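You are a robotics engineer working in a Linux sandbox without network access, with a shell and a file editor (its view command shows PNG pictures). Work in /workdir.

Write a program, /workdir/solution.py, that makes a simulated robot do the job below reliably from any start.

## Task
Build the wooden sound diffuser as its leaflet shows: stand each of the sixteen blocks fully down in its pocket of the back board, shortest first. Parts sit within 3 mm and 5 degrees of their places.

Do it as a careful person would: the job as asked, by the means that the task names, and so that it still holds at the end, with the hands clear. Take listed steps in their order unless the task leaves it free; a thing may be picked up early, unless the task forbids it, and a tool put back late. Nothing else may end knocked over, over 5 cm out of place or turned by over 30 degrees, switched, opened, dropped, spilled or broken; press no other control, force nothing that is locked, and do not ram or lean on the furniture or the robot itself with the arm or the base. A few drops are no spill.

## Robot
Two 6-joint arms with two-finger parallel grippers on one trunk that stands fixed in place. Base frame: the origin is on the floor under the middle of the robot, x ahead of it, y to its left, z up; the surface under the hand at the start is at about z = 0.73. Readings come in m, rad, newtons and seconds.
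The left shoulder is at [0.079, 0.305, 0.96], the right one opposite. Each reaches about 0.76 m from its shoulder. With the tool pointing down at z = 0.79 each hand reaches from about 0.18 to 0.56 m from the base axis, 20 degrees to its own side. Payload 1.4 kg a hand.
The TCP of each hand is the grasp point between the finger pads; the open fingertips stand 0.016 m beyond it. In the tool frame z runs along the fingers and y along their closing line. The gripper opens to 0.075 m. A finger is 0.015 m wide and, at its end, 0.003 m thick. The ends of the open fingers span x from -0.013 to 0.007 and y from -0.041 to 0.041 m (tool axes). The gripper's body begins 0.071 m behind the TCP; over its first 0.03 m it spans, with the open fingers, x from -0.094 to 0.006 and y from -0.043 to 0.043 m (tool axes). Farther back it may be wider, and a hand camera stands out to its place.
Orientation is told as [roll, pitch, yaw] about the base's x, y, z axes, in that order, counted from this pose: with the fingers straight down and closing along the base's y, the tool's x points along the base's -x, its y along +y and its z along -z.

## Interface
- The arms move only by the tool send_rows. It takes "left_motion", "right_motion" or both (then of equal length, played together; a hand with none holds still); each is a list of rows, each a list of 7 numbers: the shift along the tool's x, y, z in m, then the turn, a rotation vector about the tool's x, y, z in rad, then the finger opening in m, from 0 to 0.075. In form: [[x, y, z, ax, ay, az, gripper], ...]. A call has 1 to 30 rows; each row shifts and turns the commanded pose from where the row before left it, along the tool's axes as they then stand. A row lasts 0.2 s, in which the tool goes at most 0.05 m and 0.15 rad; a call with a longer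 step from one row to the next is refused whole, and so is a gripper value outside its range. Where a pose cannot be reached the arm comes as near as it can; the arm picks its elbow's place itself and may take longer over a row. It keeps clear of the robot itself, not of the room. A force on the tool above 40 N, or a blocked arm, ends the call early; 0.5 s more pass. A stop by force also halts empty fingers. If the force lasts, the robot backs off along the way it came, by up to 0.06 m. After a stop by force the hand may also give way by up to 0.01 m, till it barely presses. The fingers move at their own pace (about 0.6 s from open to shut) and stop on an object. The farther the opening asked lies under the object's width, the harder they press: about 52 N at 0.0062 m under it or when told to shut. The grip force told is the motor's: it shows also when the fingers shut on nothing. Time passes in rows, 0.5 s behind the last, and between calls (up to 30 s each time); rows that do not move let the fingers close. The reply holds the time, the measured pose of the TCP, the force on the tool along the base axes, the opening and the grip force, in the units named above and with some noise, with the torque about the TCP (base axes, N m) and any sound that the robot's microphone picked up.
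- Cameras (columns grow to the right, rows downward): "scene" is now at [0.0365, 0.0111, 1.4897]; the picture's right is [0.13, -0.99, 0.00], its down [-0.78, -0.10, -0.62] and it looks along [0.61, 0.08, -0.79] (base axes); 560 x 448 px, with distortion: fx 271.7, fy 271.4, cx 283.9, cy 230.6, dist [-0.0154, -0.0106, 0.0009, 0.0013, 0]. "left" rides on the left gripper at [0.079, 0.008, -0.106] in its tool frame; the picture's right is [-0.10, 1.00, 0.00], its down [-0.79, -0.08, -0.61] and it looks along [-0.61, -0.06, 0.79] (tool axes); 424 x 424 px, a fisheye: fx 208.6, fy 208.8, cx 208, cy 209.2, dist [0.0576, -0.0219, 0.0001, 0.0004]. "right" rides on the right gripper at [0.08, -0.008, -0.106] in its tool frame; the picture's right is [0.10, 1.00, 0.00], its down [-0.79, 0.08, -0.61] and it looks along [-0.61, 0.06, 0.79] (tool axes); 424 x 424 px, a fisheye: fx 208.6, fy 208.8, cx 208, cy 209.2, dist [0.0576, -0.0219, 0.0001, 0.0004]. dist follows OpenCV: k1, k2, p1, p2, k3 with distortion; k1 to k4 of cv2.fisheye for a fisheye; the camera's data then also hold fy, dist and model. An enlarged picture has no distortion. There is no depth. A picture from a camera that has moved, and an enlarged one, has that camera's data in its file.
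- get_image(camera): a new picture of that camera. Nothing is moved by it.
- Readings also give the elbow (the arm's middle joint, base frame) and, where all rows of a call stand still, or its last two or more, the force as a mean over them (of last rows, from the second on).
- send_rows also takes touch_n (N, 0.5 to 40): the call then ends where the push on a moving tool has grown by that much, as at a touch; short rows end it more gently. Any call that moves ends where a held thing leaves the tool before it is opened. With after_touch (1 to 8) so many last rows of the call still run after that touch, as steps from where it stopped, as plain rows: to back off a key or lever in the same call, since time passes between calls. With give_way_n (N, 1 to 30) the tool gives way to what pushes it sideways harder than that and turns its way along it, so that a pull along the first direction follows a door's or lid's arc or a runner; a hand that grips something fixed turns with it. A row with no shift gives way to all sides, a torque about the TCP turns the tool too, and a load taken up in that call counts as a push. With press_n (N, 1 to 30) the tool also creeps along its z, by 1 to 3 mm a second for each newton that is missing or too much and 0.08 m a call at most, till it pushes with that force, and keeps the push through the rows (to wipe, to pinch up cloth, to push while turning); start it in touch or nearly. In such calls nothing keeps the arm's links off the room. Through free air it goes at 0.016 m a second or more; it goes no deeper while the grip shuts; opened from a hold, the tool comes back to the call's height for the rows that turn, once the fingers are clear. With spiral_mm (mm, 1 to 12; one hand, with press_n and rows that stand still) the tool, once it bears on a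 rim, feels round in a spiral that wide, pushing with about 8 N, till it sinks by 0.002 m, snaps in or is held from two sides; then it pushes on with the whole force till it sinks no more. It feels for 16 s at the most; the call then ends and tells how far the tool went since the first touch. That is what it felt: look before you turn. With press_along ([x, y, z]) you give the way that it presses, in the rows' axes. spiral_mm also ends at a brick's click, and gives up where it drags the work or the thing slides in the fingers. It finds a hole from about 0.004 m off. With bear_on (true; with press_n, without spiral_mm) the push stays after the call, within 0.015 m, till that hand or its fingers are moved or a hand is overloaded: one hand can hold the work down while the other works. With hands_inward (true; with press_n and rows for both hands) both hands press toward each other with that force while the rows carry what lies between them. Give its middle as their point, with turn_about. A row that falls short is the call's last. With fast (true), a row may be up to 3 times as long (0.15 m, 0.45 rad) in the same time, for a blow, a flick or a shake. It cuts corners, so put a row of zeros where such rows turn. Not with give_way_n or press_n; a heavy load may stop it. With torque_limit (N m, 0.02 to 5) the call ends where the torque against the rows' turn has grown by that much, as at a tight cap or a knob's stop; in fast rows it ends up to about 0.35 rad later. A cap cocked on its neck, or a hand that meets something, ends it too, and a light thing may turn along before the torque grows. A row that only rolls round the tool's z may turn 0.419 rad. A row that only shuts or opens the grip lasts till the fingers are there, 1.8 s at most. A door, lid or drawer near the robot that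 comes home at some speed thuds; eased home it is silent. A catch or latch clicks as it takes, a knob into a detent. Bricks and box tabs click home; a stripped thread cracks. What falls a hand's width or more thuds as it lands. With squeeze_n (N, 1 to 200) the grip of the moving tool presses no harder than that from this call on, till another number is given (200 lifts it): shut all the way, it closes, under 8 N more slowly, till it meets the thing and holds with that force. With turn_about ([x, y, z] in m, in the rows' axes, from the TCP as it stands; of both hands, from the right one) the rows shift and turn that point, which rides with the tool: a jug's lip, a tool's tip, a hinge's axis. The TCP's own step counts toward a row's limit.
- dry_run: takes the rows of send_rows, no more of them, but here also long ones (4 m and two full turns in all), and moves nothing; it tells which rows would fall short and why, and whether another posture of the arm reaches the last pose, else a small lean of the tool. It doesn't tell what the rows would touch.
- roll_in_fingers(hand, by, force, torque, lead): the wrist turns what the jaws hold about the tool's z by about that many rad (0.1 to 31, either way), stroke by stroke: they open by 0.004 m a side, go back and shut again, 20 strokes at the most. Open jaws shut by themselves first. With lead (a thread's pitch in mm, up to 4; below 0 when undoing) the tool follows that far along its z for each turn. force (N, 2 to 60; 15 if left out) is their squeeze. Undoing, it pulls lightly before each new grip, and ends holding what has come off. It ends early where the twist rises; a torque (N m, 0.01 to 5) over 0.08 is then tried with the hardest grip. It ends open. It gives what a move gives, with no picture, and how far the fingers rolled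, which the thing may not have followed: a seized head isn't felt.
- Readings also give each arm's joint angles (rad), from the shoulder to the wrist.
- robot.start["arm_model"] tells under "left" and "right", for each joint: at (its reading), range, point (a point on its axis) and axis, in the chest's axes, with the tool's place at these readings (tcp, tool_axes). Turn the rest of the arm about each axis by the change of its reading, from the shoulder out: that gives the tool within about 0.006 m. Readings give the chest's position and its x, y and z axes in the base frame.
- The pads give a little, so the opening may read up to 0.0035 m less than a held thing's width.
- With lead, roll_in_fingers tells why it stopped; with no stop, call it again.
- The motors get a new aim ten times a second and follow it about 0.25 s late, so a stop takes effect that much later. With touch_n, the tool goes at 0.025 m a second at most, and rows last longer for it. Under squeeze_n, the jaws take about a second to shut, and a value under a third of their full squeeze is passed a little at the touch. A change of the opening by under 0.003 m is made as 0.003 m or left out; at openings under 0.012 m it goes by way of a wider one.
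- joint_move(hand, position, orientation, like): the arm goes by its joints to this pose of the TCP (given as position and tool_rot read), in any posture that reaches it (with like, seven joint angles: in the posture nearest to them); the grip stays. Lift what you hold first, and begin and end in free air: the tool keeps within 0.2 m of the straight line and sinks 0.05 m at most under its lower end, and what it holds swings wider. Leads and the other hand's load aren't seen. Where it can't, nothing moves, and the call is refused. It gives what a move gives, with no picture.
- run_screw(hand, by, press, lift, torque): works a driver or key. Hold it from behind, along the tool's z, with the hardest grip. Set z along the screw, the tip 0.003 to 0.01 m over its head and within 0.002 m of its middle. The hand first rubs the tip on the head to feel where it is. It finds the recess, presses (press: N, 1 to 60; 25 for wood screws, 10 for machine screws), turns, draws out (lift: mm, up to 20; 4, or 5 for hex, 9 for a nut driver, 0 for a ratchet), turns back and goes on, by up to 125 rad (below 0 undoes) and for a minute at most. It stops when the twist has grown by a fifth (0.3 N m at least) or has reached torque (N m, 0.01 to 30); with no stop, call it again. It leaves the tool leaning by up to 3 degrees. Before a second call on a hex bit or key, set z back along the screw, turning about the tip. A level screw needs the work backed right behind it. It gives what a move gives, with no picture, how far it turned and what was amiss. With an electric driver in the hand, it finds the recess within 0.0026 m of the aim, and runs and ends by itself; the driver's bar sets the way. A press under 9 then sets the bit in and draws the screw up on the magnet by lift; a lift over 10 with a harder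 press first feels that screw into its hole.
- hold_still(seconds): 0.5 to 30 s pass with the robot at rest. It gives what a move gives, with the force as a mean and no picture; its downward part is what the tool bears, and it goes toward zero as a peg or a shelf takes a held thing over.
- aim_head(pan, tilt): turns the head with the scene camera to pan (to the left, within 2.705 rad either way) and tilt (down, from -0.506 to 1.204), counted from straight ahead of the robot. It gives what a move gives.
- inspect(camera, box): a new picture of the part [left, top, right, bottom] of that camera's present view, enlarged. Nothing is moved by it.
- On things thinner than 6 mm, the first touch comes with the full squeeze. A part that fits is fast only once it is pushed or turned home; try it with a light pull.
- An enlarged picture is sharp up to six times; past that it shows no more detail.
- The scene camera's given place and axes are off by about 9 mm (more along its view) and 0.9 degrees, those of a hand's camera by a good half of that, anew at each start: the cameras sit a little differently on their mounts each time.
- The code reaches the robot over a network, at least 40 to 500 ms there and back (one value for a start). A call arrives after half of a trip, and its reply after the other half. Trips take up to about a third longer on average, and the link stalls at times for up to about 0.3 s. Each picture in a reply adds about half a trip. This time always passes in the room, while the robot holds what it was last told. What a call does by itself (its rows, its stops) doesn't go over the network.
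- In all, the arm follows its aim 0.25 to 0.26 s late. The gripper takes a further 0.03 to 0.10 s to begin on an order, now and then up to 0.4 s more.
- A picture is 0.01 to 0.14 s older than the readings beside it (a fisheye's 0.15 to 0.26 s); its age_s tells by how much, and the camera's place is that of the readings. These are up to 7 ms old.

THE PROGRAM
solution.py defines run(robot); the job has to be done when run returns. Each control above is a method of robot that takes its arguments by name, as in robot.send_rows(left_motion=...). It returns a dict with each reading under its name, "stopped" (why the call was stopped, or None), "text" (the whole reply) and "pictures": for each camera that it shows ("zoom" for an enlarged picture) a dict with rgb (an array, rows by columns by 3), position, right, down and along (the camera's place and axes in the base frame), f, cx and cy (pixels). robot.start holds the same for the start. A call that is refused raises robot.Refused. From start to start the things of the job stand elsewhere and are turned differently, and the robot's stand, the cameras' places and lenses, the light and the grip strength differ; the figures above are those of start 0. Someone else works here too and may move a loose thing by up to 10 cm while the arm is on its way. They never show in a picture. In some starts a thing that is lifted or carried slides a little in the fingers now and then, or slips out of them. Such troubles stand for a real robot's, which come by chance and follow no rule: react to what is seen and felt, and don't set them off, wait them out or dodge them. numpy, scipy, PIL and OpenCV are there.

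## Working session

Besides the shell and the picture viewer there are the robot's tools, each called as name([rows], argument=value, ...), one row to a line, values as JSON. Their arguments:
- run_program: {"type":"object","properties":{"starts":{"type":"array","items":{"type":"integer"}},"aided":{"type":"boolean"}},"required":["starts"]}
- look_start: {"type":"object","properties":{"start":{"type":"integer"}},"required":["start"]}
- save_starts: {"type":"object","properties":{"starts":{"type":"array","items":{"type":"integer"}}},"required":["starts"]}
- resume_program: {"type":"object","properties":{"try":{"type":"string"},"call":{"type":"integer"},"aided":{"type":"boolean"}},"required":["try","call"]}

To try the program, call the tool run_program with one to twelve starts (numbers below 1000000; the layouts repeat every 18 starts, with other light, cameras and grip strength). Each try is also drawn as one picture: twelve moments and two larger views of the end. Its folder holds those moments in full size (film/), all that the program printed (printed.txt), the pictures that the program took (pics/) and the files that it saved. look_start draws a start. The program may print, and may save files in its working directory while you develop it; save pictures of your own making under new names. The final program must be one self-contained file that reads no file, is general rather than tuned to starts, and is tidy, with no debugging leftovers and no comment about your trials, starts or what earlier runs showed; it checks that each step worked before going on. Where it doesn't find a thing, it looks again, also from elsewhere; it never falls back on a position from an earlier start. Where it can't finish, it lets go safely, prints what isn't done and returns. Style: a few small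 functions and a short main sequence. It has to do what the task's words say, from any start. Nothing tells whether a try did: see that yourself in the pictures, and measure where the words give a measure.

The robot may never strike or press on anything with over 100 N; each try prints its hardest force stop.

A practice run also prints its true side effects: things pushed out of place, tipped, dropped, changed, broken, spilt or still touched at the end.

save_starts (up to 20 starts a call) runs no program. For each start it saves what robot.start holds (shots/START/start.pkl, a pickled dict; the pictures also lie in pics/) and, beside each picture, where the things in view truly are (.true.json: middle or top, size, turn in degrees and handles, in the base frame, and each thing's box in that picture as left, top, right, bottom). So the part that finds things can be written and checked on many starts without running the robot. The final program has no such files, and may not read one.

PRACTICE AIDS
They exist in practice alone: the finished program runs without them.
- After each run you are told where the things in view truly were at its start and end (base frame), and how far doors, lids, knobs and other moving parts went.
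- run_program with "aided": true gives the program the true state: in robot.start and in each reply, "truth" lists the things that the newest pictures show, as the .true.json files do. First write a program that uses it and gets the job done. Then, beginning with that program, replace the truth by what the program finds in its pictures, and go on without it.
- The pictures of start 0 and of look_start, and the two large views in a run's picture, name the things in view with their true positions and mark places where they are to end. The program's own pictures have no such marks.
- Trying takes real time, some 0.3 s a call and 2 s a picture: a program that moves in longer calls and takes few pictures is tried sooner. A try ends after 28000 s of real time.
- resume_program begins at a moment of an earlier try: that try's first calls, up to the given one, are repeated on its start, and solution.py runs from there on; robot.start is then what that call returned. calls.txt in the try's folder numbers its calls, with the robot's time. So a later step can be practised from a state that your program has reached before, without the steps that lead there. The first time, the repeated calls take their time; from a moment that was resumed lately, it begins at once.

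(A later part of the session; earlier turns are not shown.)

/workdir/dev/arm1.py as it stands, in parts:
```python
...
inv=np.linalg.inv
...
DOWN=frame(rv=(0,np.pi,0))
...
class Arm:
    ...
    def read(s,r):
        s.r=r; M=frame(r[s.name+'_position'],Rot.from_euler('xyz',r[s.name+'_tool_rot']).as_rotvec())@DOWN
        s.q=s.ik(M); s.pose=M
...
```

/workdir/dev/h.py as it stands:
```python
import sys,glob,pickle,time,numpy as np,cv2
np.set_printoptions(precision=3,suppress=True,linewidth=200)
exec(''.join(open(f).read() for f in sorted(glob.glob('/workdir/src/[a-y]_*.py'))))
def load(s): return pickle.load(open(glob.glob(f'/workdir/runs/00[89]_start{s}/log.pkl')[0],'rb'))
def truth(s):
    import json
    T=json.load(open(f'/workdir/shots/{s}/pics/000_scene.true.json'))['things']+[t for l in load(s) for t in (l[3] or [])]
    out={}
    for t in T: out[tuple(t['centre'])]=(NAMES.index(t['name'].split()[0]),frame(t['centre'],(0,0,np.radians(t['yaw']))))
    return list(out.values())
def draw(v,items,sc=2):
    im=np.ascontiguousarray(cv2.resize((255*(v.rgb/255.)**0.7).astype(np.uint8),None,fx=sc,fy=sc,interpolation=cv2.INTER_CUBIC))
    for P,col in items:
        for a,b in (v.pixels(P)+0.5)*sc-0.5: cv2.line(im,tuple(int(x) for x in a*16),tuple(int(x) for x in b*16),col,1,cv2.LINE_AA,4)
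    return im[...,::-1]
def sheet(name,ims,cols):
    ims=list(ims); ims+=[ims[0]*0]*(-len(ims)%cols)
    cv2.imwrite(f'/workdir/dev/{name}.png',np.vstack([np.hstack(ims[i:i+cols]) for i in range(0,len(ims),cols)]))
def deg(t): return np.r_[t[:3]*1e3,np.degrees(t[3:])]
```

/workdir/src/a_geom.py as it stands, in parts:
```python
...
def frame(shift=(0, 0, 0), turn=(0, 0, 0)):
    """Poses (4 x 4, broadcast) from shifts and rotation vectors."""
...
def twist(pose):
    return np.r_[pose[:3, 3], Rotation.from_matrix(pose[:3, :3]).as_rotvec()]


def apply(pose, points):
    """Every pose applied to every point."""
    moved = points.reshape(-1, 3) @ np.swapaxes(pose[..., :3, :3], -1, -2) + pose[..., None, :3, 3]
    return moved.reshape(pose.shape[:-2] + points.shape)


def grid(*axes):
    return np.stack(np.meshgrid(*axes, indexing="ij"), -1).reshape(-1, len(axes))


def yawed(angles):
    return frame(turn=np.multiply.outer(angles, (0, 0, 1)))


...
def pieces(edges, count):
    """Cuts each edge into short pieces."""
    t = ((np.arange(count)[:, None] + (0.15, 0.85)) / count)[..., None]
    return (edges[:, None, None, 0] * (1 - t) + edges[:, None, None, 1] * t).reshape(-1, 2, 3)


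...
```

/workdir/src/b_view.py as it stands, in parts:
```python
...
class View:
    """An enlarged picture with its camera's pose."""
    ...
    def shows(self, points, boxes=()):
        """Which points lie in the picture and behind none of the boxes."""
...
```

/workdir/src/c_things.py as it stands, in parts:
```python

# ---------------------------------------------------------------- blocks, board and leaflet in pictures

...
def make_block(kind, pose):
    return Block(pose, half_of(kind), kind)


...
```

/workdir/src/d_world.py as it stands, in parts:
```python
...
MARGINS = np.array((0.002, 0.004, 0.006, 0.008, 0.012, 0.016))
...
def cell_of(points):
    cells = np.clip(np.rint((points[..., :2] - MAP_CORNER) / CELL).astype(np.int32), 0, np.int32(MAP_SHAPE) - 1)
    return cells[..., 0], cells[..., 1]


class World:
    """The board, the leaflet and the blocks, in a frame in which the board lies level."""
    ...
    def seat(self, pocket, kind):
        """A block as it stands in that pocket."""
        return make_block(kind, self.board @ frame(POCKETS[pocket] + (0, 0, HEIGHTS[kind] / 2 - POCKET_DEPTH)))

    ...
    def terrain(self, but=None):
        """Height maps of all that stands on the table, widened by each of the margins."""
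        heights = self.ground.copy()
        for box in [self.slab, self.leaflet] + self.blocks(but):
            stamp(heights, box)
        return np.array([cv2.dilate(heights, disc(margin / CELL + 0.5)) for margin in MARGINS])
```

```bash
cd /workdir
python3 - <<'E'
import pickle
for s in (0,4,9,13):
    d=pickle.load(open(f'/workdir/shots/{s}/start.pkl','rb')); print(d['chest position'],d['left_position'],d['right_position'],d['right_tool_rot'])
print([ (j['range']) for j in d['arm_model']['right']['joints']] if 'joints' in d['arm_model']['right'] else d['arm_model']['right'])
print(d['pictures']['left'].keys())
E
cat > src/e_arm.py <<'E'


# ---------------------------------------------------------------- the arms

LINKS = np.array([(0, 0, 0), (0.02, 0, 0), (0, 0, 0.264), (0.245, 0, 0.06), (0, 0, -0.074), (0, 0, 0)])
AXES = np.eye(3)[[2, 1, 1, 1, 0, 2]]
TOOL = frame((-0.044, 0, -0.1663)) @ DOWN
LIMITS = np.array([(-1.7, -1.53, -0.95, -3.1, -1.53, -2.05), (1.7, 2.05, 1.48, -0.035, 1.53, 2.05)])
FRICTION = np.array((0.008, 0.017, 0.014, 0.010, 0.009, 0.010))
WRIST_LEAD = np.array((0, 0, 0, 0.55, 0.55, 0.55))
FINGER = np.array([(0.016, -0.009, 0.003), (0.002, -0.018, 0.005), (-0.016, -0.033, 0.010),
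                   (-0.030, -0.053, 0.018), (-0.045, -0.080, 0.032), (-0.070, -0.097, 0.036)])  # z, back, thickness
FINGER_LINES = np.array([[(6, 0, 15.5), (-4.5, 0, 15.5)], [(-4.5, 0, 15.5), (-16, 0, 3.5)],
                         [(-16, 0, 3.5), (-23, 0, -6)], [(7, 6.3, -7), (7, 2.6, 13.5)],
                         [(7, 11, -21), (7, 6.3, -7)]]) / 1000
PALM = Box(frame((-0.044, 0, -0.085)), np.array((0.052, 0.045, 0.025)))


class Mishap(Exception):
    """A step has not worked; the table has to be looked at anew."""


def raised(poses, rise):
    return frame(np.multiply.outer(rise, (0, 0, 1))) @ poses


def pointing(point, yaw, lean):
    """A tool pose that points down, leaning forward by so many degrees."""
    return frame(point, (0, 0, np.radians(yaw))) @ frame(turn=(0, -np.radians(lean), 0)) @ DOWN


def hand_points(gap):
    """Points all over the fingers, the palm and the camera, in the tool's frame."""
    z = np.r_[np.arange(0.016, -0.03, -0.005), np.arange(-0.034, -0.071, -0.009)]
    back, thick = (np.interp(-z, -FINGER[:, 0], FINGER[:, i]) for i in (1, 2))
    fingers = [np.c_[0.0075 + share * (back - 0.0075), side * (gap / 2 + face * thick), z]
               for side, face, share in grid((-1, 1), (0, 1), np.linspace(0, 1, 5))]
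    palm = apply(PALM.pose, grid(np.linspace(-1, 1, 6), np.linspace(-1, 1, 5), (-1, 1)) * PALM.half)
    camera = grid(np.linspace(0.072, 0.106, 3), np.linspace(-0.024, 0.024, 4), (-0.109, -0.141))
    stalk = grid((0.02, 0.037, 0.055), (-0.015, 0.015), [-0.12])
    return np.concatenate([*fingers, palm, camera, stalk])


def hand_boxes(pose, gap):
    """Boxes that hold the fingers and the palm: what hides the table from the hand's camera."""
    boxes = [Box(frame(((back + 0.008) / 2, side * (gap + thick) / 2, (front + z) / 2)),
                 np.array((0.008 - back, thick + 0.001, front - z)) / 2)
             for (front, _, _), (z, back, thick) in zip(FINGER, FINGER[1:]) for side in (-1, 1)]
    return [Box(pose @ box.pose, box.half) for box in boxes + [PALM]]


def zoom(robot, camera, pose, target, size):
    """An enlarged picture, so many pixels to each side of a point, and the reply that it came with."""
    lens = robot.start["pictures"][camera]
    x, y, z = apply(inv(pose), np.array(target))
    spread = 1 / z if camera == "scene" else np.arctan2(np.hypot(x, y), z) / np.hypot(x, y)
    full = np.array(lens["rgb"].shape[1::-1])
    half = size * full / full[0]
    middle = np.clip((lens["cx"], lens["cy"]) + lens["f"] * spread * np.array((x, y)), half, full - half)
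    reply = robot.inspect(camera=camera, box=[int(edge) for edge in np.r_[middle - half, middle + half]])
    return View(reply["pictures"]["zoom"]), reply


class Arm:
    """One arm. Its joints' offsets are learnt from pictures and their friction from readings."""

    def __init__(self, robot, name):
        self.robot, self.name, self.side = robot, name, 1 if name == "left" else -1
        self.root = np.array((0.06, 0.3 * self.side, 0.96))
        self.home = pointing((0.27, 0.45, 1.0), 20, 0) if name == "left" else pointing((0.25, -0.52, 1.0), -30, 0)
        self.errors, self.doubt = np.zeros(9), np.diag(np.r_[[0.025] * 6, [0.015] * 3] ** 2)
        self.lag = np.array((-FRICTION, FRICTION))
        self.read(robot.start)
        self.aim, self.opening, self.held = self.forward(self.angles), self.gap, None
        self.mount = inv(self.aim) @ View(robot.start["pictures"][name]).pose

    def forward(self, angles):
        pose = frame(self.root)
        for i in range(6):
            pose = pose @ frame(LINKS[i], np.multiply.outer(angles[..., i], AXES[i]))
        return pose @ TOOL

    def inverse(self, poses):
        wrist = poses @ inv(TOOL)
        x, y, z = np.moveaxis(wrist[..., :3, 3] - self.root, -1, 0)
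        swing = np.arctan2(y, x)
        turn = yawed(-swing) @ wrist
        pitch = np.arctan2(turn[..., 0, 2], turn[..., 2, 2])
        out, up = np.hypot(x, y) - 0.02 + 0.074 * np.sin(pitch), z + 0.074 * np.cos(pitch)
        upper, fore = norm(LINKS[2]), norm(LINKS[3])
        bend = np.arccos(np.clip((out ** 2 + up ** 2 - upper ** 2 - fore ** 2) / (2 * upper * fore), -1, 1))
        shoulder = np.arctan2(out, up) - np.arctan2(fore * np.sin(bend), upper + fore * np.cos(bend))
        elbow = bend - np.arctan2(LINKS[3, 0], LINKS[3, 2])
        return np.stack([swing, shoulder, elbow, pitch - shoulder - elbow,
                         -np.arcsin(turn[..., 1, 2].clip(-1, 1)), np.arctan2(turn[..., 1, 0], turn[..., 1, 1])], -1)

    def pose_at(self, angles):
        """Where the tool truly is at these readings."""
        return frame(self.errors[6:]) @ self.forward(angles + self.errors[:6])

    def angles_for(self, poses):
        return self.inverse(frame(-self.errors[6:]) @ poses) - self.errors[:6]

    @property
    def pose(self):
        return self.pose_at(self.angles)

    def rates(self, point):
        """How a point that rides with the tool shifts and turns as each joint turns."""
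        moves = self.pose_at(self.angles + 1e-5 * np.eye(6)) @ inv(self.pose)
        return np.array([np.r_[apply(move, point) - point, twist(move)[3:]] for move in moves]).T / 1e-5

    def learn(self, pose):
        """Takes in where a picture has shown the tool to be."""
        self.doubt += np.diag(np.r_[[0.004] * 6, [0.0005] * 3] ** 2)
        for _ in range(2):
            rates = np.c_[self.rates(self.pose[:3, 3]), np.eye(6, 3)]
            miss = np.r_[(pose - self.pose)[:3, 3], twist(pose @ inv(self.pose))[3:]]
            noise = np.diag(np.repeat((1e-4, 5e-4), 3) ** 2)
            gain = self.doubt @ rates.T @ inv(rates @ self.doubt @ rates.T + noise)
            self.errors += gain @ miss
        self.doubt -= gain @ rates @ self.doubt

    def read(self, reply):
        turn = Rotation.from_euler("xyz", reply[self.name + "_tool_rot"]).as_rotvec()
        self.angles = self.inverse(frame(reply[self.name + "_position"], turn) @ DOWN)
        self.gap = reply[self.name + "_finger_gap"]

    def rows(self, aims, start):
        """Rows that take the commanded pose through these joint angles."""
        rows = []
        for goal in self.forward(np.array(aims)):
            step = twist(inv(start) @ goal)
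            for left in range(int(max(norm(step[:3]) / 0.049, norm(step[3:]) / 0.148)) + 1, 0, -1):
                step = twist(inv(start) @ goal) / left
                start = start @ frame(step[:3], step[3:])
                rows.append([*map(float, step), float(self.opening)])
        return rows

    def send(self, aims):
        rows = self.rows(aims, self.aim)
        self.aim = self.forward(aims[-1])
        for first in range(0, len(rows), 30):
            reply = self.robot.send_rows(**{self.name + "_motion": rows[first:first + 30]})
            self.read(reply)
            if reply["stopped"] or "short" in reply["text"]: dbg("SEND", reply["text"][:400])  #DBG
            if reply["stopped"]:
                self.reset()
                raise Mishap(reply["stopped"])

    def reset(self):
        """Makes the commanded pose known again after a call that ended early."""
        pose = self.forward(self.angles)
        turn = Rotation.from_matrix((pose @ DOWN)[:3, :3]).as_euler("xyz")
        self.read(self.robot.joint_move(hand=self.name, position=pose[:3, 3].tolist(), orientation=turn.tolist()))
        self.aim = pose

    def follow(self, corners, speed, rest=2):
        """Goes through joint angles, leading each joint by what its friction holds it back."""
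        corners = np.array([self.angles, *corners])
        poses = self.forward(corners)
        steps = np.array([twist(step) for step in inv(poses[:-1]) @ poses[1:]])
        way = np.r_[0, np.cumsum(np.maximum(norm(steps[:, :3], axis=1), 0.3 * norm(steps[:, 3:], axis=1)) + 1e-9)]
        marks = np.linspace(0, way[-1], int(way[-1] / (0.2 * speed)) + 2)
        path = np.array([np.interp(marks, way, joint) for joint in corners.T]).T
        moves = np.diff(path, axis=0)
        senses = (np.r_[moves[:1], moves] > 0).astype(int)
        aims = path + self.lag[senses, range(6)] + WRIST_LEAD * np.r_[moves, np.zeros((1, 6))]
        self.send([*aims] + [aims[-1]] * rest)
        dbg("follow", self.name, len(aims), "err mm", (self.pose - self.pose_at(path[-1]))[:3, 3] * 1e3, "mrad", (self.angles - path[-1]) * 1e3, "lag", (aims[-1] - self.angles) * 1e3)  #DBG
        if rest:
            self.lag[senses[-1], range(6)] += np.clip(path[-1] - self.angles, -0.005, 0.005) * 0.4

    def hold(self):
        """Aims that lie in the middle of what friction holds still."""
        return self.angles + self.lag.mean(0)

    def grip(self, opening):
        self.opening = opening
        self.send([self.hold()] * 5)
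E
cat > src/f_plan.py <<'E'


# ---------------------------------------------------------------- planning

Move = namedtuple("Move", "cost arm block grasp goal pocket")
TURNS = frame(turn=Rotation.create_group("O").as_rotvec())
SAME_STANCE = TURNS[abs(TURNS[:, 2, 2]) > 0.9]
LEANS = np.radians([-35, -25, -15, -5, 3, 10, 15, 20, 25, 30, 35, 40, 45, 50, 55])
HANDS = [hand_points(WIDTH + 2 * margin) for margin in MARGINS]


def grasps(block):
    """Tool poses at which the fingers hold a block by its top, in its own frame, and a cost for each."""
    poses, costs = [], []
    for turn in TURNS[np.argsort(-(block.pose @ TURNS)[:, 2, 2])[:4]]:
        half = abs(turn[:3, :3].T) @ block.half
        for lean, depth in grid(LEANS, (0.014, 0.024) if abs(2 * half[1] - WIDTH) < 0.001 else ()):
            pad = half[2] - depth + 0.008 * (np.cos(lean) + abs(np.sin(lean)))
            poses.append(turn @ frame((0, 0, pad), (0, -lean, 0)) @ DOWN @ frame((0, 0, -0.008)))
            costs.append(3 * (lean - 0.2) ** 2 + 0.004 / depth)
    return np.array(poses), np.array(costs)


def spare(angles):
    """How far the joints are from their limits."""
    return np.minimum(angles - LIMITS[0], LIMITS[1] - angles).min(-1)


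def shortfall(points, heights):
    """How far each set of points would have to rise to lie above a height map."""
    return (heights[cell_of(points)] - points[..., 2]).max(-1)


def body_shortfall(arm, angles):
    """The same for the hand and the robot's own plate and shoulder."""
    points = apply(arm.forward(angles), HANDS[2])
    plate = points[..., 0] < ROBOT_PLATE.pose[0, 3] + ROBOT_PLATE.half[0] + 0.004
    shoulder = norm(points[..., :2] - arm.root[:2], axis=-1) < 0.045
    return (np.where(shoulder, 1.0, plate * (ROBOT_PLATE.pose[2, 3] + ROBOT_PLATE.half[2])) - points[..., 2]).max(-1)


def room(poses, terrain):
    """The widest margin that the hand keeps from everything, with its fingers opened by as much."""
    margins, free = np.zeros(len(poses)), np.arange(len(poses))
    for margin, hand, heights in zip(MARGINS, HANDS, terrain):
        free = free[shortfall(apply(poses[free], hand), heights) < -0.002 - margin / 8]
        margins[free] = margin
    return margins


def effort(arm, poses, terrain):
    """A cost for coming down to each pose; endless where the arm can't."""
    angles = arm.angles_for(poses)
    slack = np.minimum(spare(angles), spare(arm.angles_for(raised(poses, 0.07))))
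    costs = np.full(len(poses), np.inf)
    able = np.nonzero((slack > 0.04) & (poses[:, 2, 2] < -0.5))[0]
    if len(able):
        margins = room(poses[able], terrain) * (body_shortfall(arm, angles[able]) < 0)
        costs[able] = np.where(margins > 0, (0.008 / (margins + 1e-9)) ** 2 + 0.03 / slack[able], np.inf)
    return costs


def moves(arms, block, goals, terrain, pockets=None):
    """For each goal the easiest way to bring the block there with one grip."""
    best = [Move(np.inf, None, block, None, goal, None) for goal in goals]
    holds, base = grasps(block)
    for arm in arms:
        taking = base + effort(arm, block.pose @ holds, terrain)
        able = np.argsort(taking)[:min(np.isfinite(taking).sum(), 40)]
        for i, goal in enumerate(goals if len(able) else ()):
            ends = goal @ SAME_STANCE
            costs = effort(arm, (ends[:, None] @ holds[able]).reshape(-1, 4, 4), terrain).reshape(8, -1) + taking[able]
            end, hold = np.unravel_index(costs.argmin(), costs.shape)
            if costs.min() < best[i].cost:
                best[i] = Move(costs.min(), arm, block, holds[able[hold]], ends[end], pockets[i] if pockets else None)
    return best
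E
cat >> dev/h.py <<'E'
def dbg(*a): pass
class Fake:
    def __init__(s,n): s.start=pickle.load(open(f'/workdir/shots/{n}/start.pkl','rb'))
def true_world(s):
    TC=pickle.load(open('/workdir/dev/truecam.pkl','rb')); g,leaf=pickle.load(open('/workdir/dev/grounds.pkl','rb'))[s]
    W=World(TC[s][1],Box(*leaf)); W.ground=g; W.loose=[make_block(k,M) for k,M in truth(s)]; W.pattern=['POTD'.index(c) for c in 'DOTPPTDOTPODODPT']
    return W,[Arm(Fake(s),n) for n in ('left','right')]
def lean_of(P): return np.degrees(np.arcsin(np.clip(-P[2,0],-1,1)))
E
cat > dev/c1.py <<'E'
from h import *
for s in range(18):
    W,arms=true_world(s); out=[]; t0=time.time()
    for k in range(4):
        while True:
            bl=[b for b in W.loose if b.kind==k]; pk=[p for p in range(16) if W.pattern[p]==k and p not in W.seated]
            if not bl: break
            M=[moves(arms,b,[W.seat(p,k).pose for p in pk],W.terrain(b),pk) for b in bl]
            C=np.minimum([[m.cost for m in r] for r in M],99)
            m=min((M[i][j] for i,j in zip(*linear_sum_assignment(C))),key=lambda m:m.cost)
            if m.arm is None:
                b=m.block; H,c=grasps(b); e=min((c+effort(a,b.pose@H,W.terrain(b))).min() for a in arms)
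                out.append('%s[X%.2f,%.2f pick %.1f]'%('POTD'[k],*b.pose[:2,3],e)); p=pk[0]
            else:
                T=W.terrain(m.block); p=m.pocket
                out.append('%s%s%d:%d/%d'%('POTD'[k],m.arm.name[0],round(lean_of(m.goal@m.grasp)),*(room(np.array([m.block.pose@m.grasp,m.goal@m.grasp]),T)*1e3)))
            W.loose=[b for b in W.loose if b is not m.block]; W.seated[p]=W.seat(p,k)
    print(s,' '.join(out),'%.0fs'%(time.time()-t0))
E
cd dev; python3 c1.py
```

```text
[0.0001, -0.0001, 0.9599] [0.3071, 0.3793, 0.9473] [0.3248, -0.3585, 1.003] [-0.01, 0.0, 0.018]
[-0.0002, 0.0001, 0.9599] [0.2736, -0.0076, 0.9525] [0.2941, -0.4369, 0.9493] [0.0, -0.001, -0.01]
[-0.0001, -0.0001, 0.9599] [0.3026, 0.3888, 0.9474] [0.3247, -0.269, 0.95] [0.011, -0.005, 0.003]
[-0.0001, 0.0001, 0.9601] [0.2989, 0.3983, 0.9915] [0.3158, -0.2356, 0.9499] [0.012, 0.0, 0.002]
{'at': [0.20595, 0.13544, 0.0, 1.80048, 1.20253, 1.5598, 0.2042], 'range': [[-2.58309, 3.01942], [-1.53589, 2.05949], [0.0, 0.0], [0.03491, 3.05433], [-1.53589, 1.53589], [0.03491, 3.10669], [-2.05949, 2.05949]], 'point': [[0.06, -0.3, -0.0409], [0.0796, -0.2959, 0.0], [0.0796, -0.2959, 0.0], [0.1145, -0.2886, 0.2616], [0.3594, -0.2374, 0.2301], [0.3983, -0.2293, 0.1563], [0.3597, -0.237, 0.1208]], 'axis': [[0.0, 0.0, 1.0], [-0.2045, 0.9789, 0.0], [0.0, 0.0, 0.0], [-0.2045, 0.9789, 0.0], [-0.2045, 0.9789, 0.0], [-0.9789, -0.2045, -0.0031], [0.0008, 0.0114, -0.9999]], 'slides': [False, False, False, False, False, False, False], 'tcp': [0.3158, -0.2356, -0.0102], 'tool_axes': [[-1.0, -0.0018, -0.0008], [-0.0018, 0.9999, 0.0114], [0.0008, 0.0114, -0.9999]]}
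dict_keys(['position', 'right', 'down', 'along', 'f', 'cx', 'cy', 'fy', 'dist', 'model', 'age_s', 'rgb'])
0 Pl15:16/16 Pr10:16/16 Pr25:16/8 Pr30:6/16 Ol10:16/16 Or10:16/16 Or15:16/12 Ol25:16/16 Tr15:16/16 Tl20:16/16 Tr15:16/12 Tr35:16/12 Dr15:16/16 Dl15:16/16 Dl35:16/16 Dl30:16/12 3s
1 Pl10:16/16 Pr20:16/16 Pr15:2/12 P[X0.43,0.11 pick inf] Or10:16/16 Or15:16/12 Ol30:16/16 Or40:16/16 Tl15:16/16 Tr10:16/16 Tr15:16/16 Tr25:16/12 Dl15:16/16 Dr15:16/16 Dl20:16/16 Dr30:16/12 3s
2 Pl15:16/16 Pr20:16/16 Pr30:16/12 Pl30:8/12 Or20:16/16 Ol15:16/16 Ol25:16/16 Or15:16/12 Tl15:16/16 Tr20:16/16 Tr25:16/12 Tl35:16/16 Dr15:16/16 Dl15:16/16 Dr15:16/12 Dr30:16/16 3s
3 Pr10:16/16 Pl15:12/16 Pr30:16/16 Pl25:8/12 Or35:12/16 Ol40:8/16 Ol40:2/16 O[X0.62,-0.17 pick inf] Tl15:16/16 Tr10:16/16 Tl20:16/12 Tl40:16/8 Dl15:16/16 Dr20:16/16 Dl30:16/12 D[X0.63,-0.03 pick inf] 2s
4 Pr15:16/16 Pr3:12/16 Pl3:12/16 Pl30:12/12 Ol15:16/16 Ol20:16/16 O[X0.18,-0.23 pick inf] O[X0.18,-0.37 pick inf] Tr15:16/16 Tr15:16/16 Tr10:16/16 Tl25:16/12 Dr15:16/16 Dl10:16/16 Dl15:16/16 Dr10:16/12 3s
5 Pr15:16/16 Pl20:16/16 Pl25:12/12 Pr45:8/16 Or10:16/16 Or20:16/16 Or10:16/12 Ol40:12/16 Tl15:16/16 Tr15:16/16 Tr10:16/16 Tl30:16/12 Dl15:16/16 Dr15:16/16 Dr15:16/12 Dr35:16/16 3s
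6 Pl10:16/16 Pr35:12/12 Pr10:8/12 Pl40:4/16 Or15:16/16 Ol10:16/16 Or10:16/12 Ol15:12/16 Tr10:16/16 Tl15:16/16 Tr25:16/16 Tr15:16/8 Dl15:16/16 Dr15:16/16 Dl15:16/16 Dr15:16/12 3s
7 Pl15:16/16 Pr20:16/12 Pl35:12/12 Pr40:2/16 Or10:16/16 Or10:16/12 Ol20:12/16 Ol25:12/16 Tr15:16/16 Tr15:16/12 Tl20:16/8 Tl40:12/16 Dl15:16/16 Dr15:16/16 Dr35:16/16 Dl30:16/12 2s
8 Pl10:16/16 Pr20:16/16 Pl3:8/16 Pl35:2/8 Or10:16/16 Ol15:16/16 Or25:16/16 Or25:16/12 Tr10:16/16 Tr10:16/12 Tl40:16/8 Tl35:2/16 Dl15:16/16 Dr15:16/16 Dl20:16/16 Dl30:16/12 2s
9 Pr40:12/16 Pr25:4/16 Pl25:2/16 P[X0.64,-0.11 pick inf] Or15:16/16 Or15:16/16 Or40:16/16 Or30:12/12 Tl15:16/16 Tr20:16/12 Tr25:16/12 Tl40:16/16 Dr15:16/16 Dl15:16/16 Dl30:16/16 Dr25:16/12 2s
10 Pl15:16/16 Pr15:12/16 Pr30:16/16 Pr20:16/8 Or10:16/16 Or10:16/16 Or15:16/12 Ol35:8/16 Tr15:16/16 Tl30:16/16 Tl25:16/8 Tr15:8/12 Dl15:16/16 Dr15:16/16 Dl20:16/16 Dl30:16/12 2s
11 Pr10:16/16 Pr20:16/16 Pl30:8/16 P[X0.65,0.19 pick inf] Or15:16/16 Or30:16/16 Or10:8/16 Ol35:8/16 Tl15:16/16 Tr15:16/16 Tr10:16/16 Tl30:16/12 Dl15:16/16 Dl20:16/16 Dr25:16/16 Dr35:8/12 3s
12 Pr20:16/16 Pl3:16/16 Pl10:16/12 Pr25:12/16 Or10:16/16 Or10:16/16 Ol15:16/16 Or30:8/12 Tr10:16/16 Tl15:16/16 Tr10:16/12 Tl25:16/12 Dl10:16/16 Dl15:16/16 Dr15:16/16 Dr25:16/8 3s
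13 Pr10:16/12 Pl25:6/16 Pl55:6/16 Pl40:2/8 Or15:16/16 Ol15:16/16 Or30:4/12 Or40:4/16 Tl15:16/16 Tr20:16/12 Tl35:16/16 Tr35:16/12 Dr15:16/16 Dl15:16/16 Dl20:16/16 Dr10:16/16 3s
14 Pl15:16/16 Pl20:16/12 Pr20:12/12 Pr15:8/16 Or20:16/16 Ol15:12/16 Ol15:16/16 Or10:2/12 Tr15:16/16 Tl30:16/16 Tr20:8/12 Tr40:16/12 Dl15:16/16 Dr20:16/16 Dl20:16/16 Dr15:16/12 3s
15 Pr10:16/16 Pr10:16/16 Pl3:12/16 Pl20:8/8 Ol15:16/16 Or20:16/16 Ol15:16/16 Or-5:8/12 Tl10:16/16 Tl15:16/16 Tr15:16/16 Tr15:16/8 Dl15:16/16 Dr15:16/16 Dr20:16/16 Dl3:16/12 3s
16 Pl10:16/16 Pl20:12/16 Pr20:8/16 P[X0.64,-0.13 pick inf] Or15:16/16 Ol25:16/16 Or15:8/12 Ol45:16/16 Tl15:16/16 Tr25:16/16 Tr30:16/12 Tl40:16/16 Dl15:16/16 Dr20:16/16 Dr30:16/12 Dr50:16/16 2s
17 Pl20:12/16 Pr20:16/16 Pr25:12/12 Pl3:2/4 Or10:16/16 Ol15:16/16 Ol15:16/16 Or15:16/12 Tl15:16/16 Tl15:16/16 Tr10:16/16 Tr25:16/12 Dl10:16/16 Dr15:16/16 Dr10:16/16 Dr10:16/16 3s
```

```bash
cd /workdir && cat > dev/c2.py <<'E'
from h import *
for s,xy in ((3,(.62,-.17)),(3,(.63,-.03)),(9,(.64,-.11)),(11,(.65,.19)),(16,(.64,-.13)),(4,(.18,-.23)),(4,(.18,-.37))):
    W,arms=true_world(s); b=min(W.loose,key=lambda b:norm(b.pose[:2,3]-xy)); W.loose=[o for o in W.loose if o.kind>b.kind]
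    for p in range(16):
        if W.pattern[p]<b.kind: W.seated[p]=W.seat(p,W.pattern[p])
    H,c=grasps(b); P=(b.pose@H)[::2]; T=W.terrain(b); W.loose=[]; T0=W.terrain(b); print(s,b.kind,b.pose[:2,3])
    for a in arms:
        q=a.angles_for(P); s0=spare(q); s1=spare(a.angles_for(raised(P,.07))); r=room(P,T); r0=room(P,T0); bs=body_shortfall(a,q)
        for i in np.nonzero((s0>-.3)&(((r0>0)&(s0>0)&(bs<.02)) if s==4 else (s0>-.25)))[0][:7]:
            print('  ',a.name[0],'yaw %4d lean %3d'%(np.degrees(np.arctan2(-P[i,0,1],P[i,1,1])),lean_of(P[i])),'q',q[i].round(2),'spare %.2f %.2f room %d %d body %.3f'%(s0[i],s1[i],r[i]*1e3,r0[i]*1e3,bs[i]))
E
cd dev; python3 c2.py
```

```text
3 1 [ 0.622 -0.17 ]
   r yaw  -31 lean  30 q [ 0.29  1.21 -0.83 -0.74 -0.38 -0.78] spare 0.12 -0.17 room 6 16 body -0.766
   r yaw  -31 lean  35 q [ 0.31  1.13 -0.64 -0.91 -0.45 -0.77] spare 0.31 0.15 room 0 16 body -0.766
   r yaw  -31 lean  40 q [ 0.33  1.07 -0.5  -1.06 -0.52 -0.76] spare 0.45 0.33 room 0 16 body -0.766
   r yaw  -31 lean  45 q [ 0.35  1.03 -0.38 -1.2  -0.59 -0.74] spare 0.57 0.48 room 0 16 body -0.766
   r yaw  -31 lean  50 q [ 0.37  1.   -0.27 -1.35 -0.66 -0.71] spare 0.68 0.61 room 0 16 body -0.766
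   r yaw  -31 lean  55 q [ 0.39  0.99 -0.18 -1.5  -0.73 -0.68] spare 0.77 0.71 room 0 8 body -0.757
   r yaw  148 lean -34 q [ 0.42  1.04 -0.26 -1.15 -0.5   2.25] spare -0.20 -0.20 room 0 8 body -0.765
3 3 [ 0.634 -0.034]
   l yaw    7 lean  55 q [-0.65  1.27 -0.89 -1.17  0.61  0.51] spare 0.06 -0.24 room 16 16 body -0.797
   r yaw    7 lean  40 q [ 0.48  1.16 -0.81 -1.02 -0.23 -0.28] spare 0.14 -0.21 room 16 16 body -0.806
   r yaw    7 lean  45 q [ 0.49  1.06 -0.57 -1.24 -0.25 -0.26] spare 0.38 0.21 room 16 16 body -0.806
   r yaw    7 lean  50 q [ 0.49  1.   -0.4  -1.44 -0.28 -0.25] spare 0.55 0.43 room 16 16 body -0.806
   r yaw    7 lean  55 q [ 0.5   0.97 -0.26 -1.63 -0.31 -0.23] spare 0.69 0.60 room 16 16 body -0.797
9 0 [ 0.638 -0.107]
   l yaw  -50 lean  55 q [-0.56  1.55 -1.19 -1.29 -0.25 -0.18] spare -0.24 -0.38 room 0 0 body -0.737
   r yaw   40 lean  30 q [ 0.29  1.36 -1.03 -0.81  0.2   0.36] spare -0.08 -0.38 room 16 16 body -0.746
   r yaw   40 lean  35 q [ 0.28  1.21 -0.71 -1.07  0.24  0.35] spare 0.24 0.12 room 0 16 body -0.746
   r yaw   40 lean  40 q [ 0.27  1.13 -0.5  -1.28  0.27  0.34] spare 0.45 0.37 room 0 16 body -0.746
   r yaw   40 lean  45 q [ 0.26  1.08 -0.35 -1.46  0.31  0.32] spare 0.60 0.55 room 0 16 body -0.746
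   r yaw   40 lean  50 q [ 0.25  1.05 -0.22 -1.64  0.34  0.3 ] spare 0.73 0.70 room 0 16 body -0.746
   r yaw   40 lean  55 q [ 0.24  1.03 -0.12 -1.82  0.37  0.28] spare 0.83 0.82 room 0 16 body -0.737
11 0 [0.649 0.191]
   l yaw  -18 lean  30 q [-0.17  1.22 -0.75 -0.99 -0.07 -0.12] spare 0.20 0.05 room 0 8 body -0.746
   l yaw  -18 lean  35 q [-0.17  1.12 -0.52 -1.21 -0.08 -0.12] spare 0.43 0.34 room 0 12 body -0.746
   l yaw  -18 lean  40 q [-0.16  1.05 -0.34 -1.4  -0.1  -0.12] spare 0.61 0.54 room 0 12 body -0.746
   l yaw  -18 lean  45 q [-0.16  1.01 -0.2  -1.59 -0.11 -0.11] spare 0.75 0.70 room 0 12 body -0.746
   l yaw  -18 lean  50 q [-0.16  0.98 -0.08 -1.77 -0.12 -0.1 ] spare 0.87 0.84 room 0 12 body -0.746
   l yaw  -18 lean  55 q [-0.15  0.97  0.02 -1.95 -0.13 -0.09] spare 0.97 0.96 room 0 12 body -0.737
16 0 [ 0.638 -0.133]
   r yaw   27 lean  29 q [ 0.26  1.24 -0.8  -0.96  0.1   0.18] spare 0.15 -0.02 room 16 16 body -0.746
   r yaw   27 lean  35 q [ 0.26  1.14 -0.55 -1.18  0.12  0.17] spare 0.40 0.30 room 0 16 body -0.746
   r yaw   27 lean  40 q [ 0.25  1.07 -0.37 -1.38  0.14  0.17] spare 0.58 0.51 room 0 16 body -0.746
   r yaw   27 lean  45 q [ 0.25  1.02 -0.23 -1.57  0.16  0.16] spare 0.72 0.67 room 0 16 body -0.746
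   r yaw   27 lean  50 q [ 0.24  1.   -0.11 -1.75  0.18  0.15] spare 0.84 0.81 room 0 16 body -0.746
   r yaw   27 lean  55 q [ 0.24  0.98 -0.01 -1.92  0.19  0.14] spare 0.94 0.93 room 0 16 body -0.737
4 1 [ 0.182 -0.228]
4 1 [ 0.185 -0.373]
   r yaw    0 lean -14 q [-0.33  0.31  0.9  -0.96 -0.08  0.32] spare 0.58 0.59 room 0 6 body -0.047
   r yaw    0 lean  -4 q [-0.38  0.13  1.05 -1.1  -0.03  0.38] spare 0.43 0.57 room 0 12 body -0.037
   r yaw    0 lean   3 q [-0.43 -0.01  1.16 -1.2   0.02  0.43] spare 0.32 0.48 room 0 16 body -0.026
   r yaw    0 lean  10 q [-0.49 -0.14  1.26 -1.27  0.08  0.48] spare 0.22 0.40 room 0 16 body 0.019
```

```bash
cd /workdir && cat > dev/c2.py <<'E'
from h import *
for s,xy in ((4,(.18,-.23)),):
    W,arms=true_world(s); b=min(W.loose,key=lambda b:norm(b.pose[:2,3]-xy)); W.loose=[]
    H,c=grasps(b); P=(b.pose@H)[::2]; T0=W.terrain(b); print(s,b.kind,b.pose[:2,3])
    for a in arms[1:]:
        q=a.angles_for(P); s0=spare(q); s1=spare(a.angles_for(raised(P,.07))); r0=room(P,T0); bs=body_shortfall(a,q)
        for i in np.nonzero(s0>0)[0]:
            pts=apply(P[i],HANDS[2]); low=pts[pts[:,2]<.86]; j=low[:,0].argmin()
            if low[j,0]>.15: print('  ',a.name[0],'yaw %4d lean %3d'%(np.degrees(np.arctan2(-P[i,0,1],P[i,1,1])),lean_of(P[i])),'q',q[i].round(2),'spare %.2f %.2f room %d body %.3f'%(s0[i],s1[i],r0[i]*1e3,bs[i]),low[j],apply(inv(P[i]),low[j]))
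E
cd dev; python3 c2.py
```

```text
4 1 [ 0.182 -0.228]
   r yaw   24 lean -35 q [ 0.48  0.67  0.57 -0.63  0.03 -0.05] spare 0.59 0.35 room 16 body 0.087 [ 0.16  -0.206  0.775] [0.007 0.029 0.016]
   r yaw   24 lean -25 q [ 0.48  0.49  0.72 -0.78  0.03 -0.06] spare 0.75 0.46 room 16 body 0.089 [ 0.161 -0.206  0.773] [0.008 0.029 0.016]
   r yaw   24 lean -14 q [ 0.49  0.32  0.88 -0.94  0.02 -0.07] spare 0.60 0.57 room 16 body 0.091 [ 0.162 -0.205  0.77 ] [0.008 0.029 0.016]
   r yaw   24 lean  -4 q [ 0.5   0.14  1.03 -1.09  0.01 -0.08] spare 0.45 0.58 room 16 body 0.093 [ 0.156 -0.175  0.835] [ 0.008  0.059 -0.052]
```

```bash
cd /workdir && cat > dev/c3.py <<'E'
from h import *
ims=[]
for s in (4,17):
    L=load(s)
    for i in (5,7,8,10):
        v=View(L[i][2]); E=apply(ROBOT_PLATE.pose,pieces(CUBE_EDGES,40)*ROBOT_PLATE.half); E=E[v.shows(E).all(1)]
        ims.append(draw(v,[(E,(0,255,0))],1))
sheet('z',ims,4)
E
cd dev; python3 c3.py
```

```text
(no output)
```

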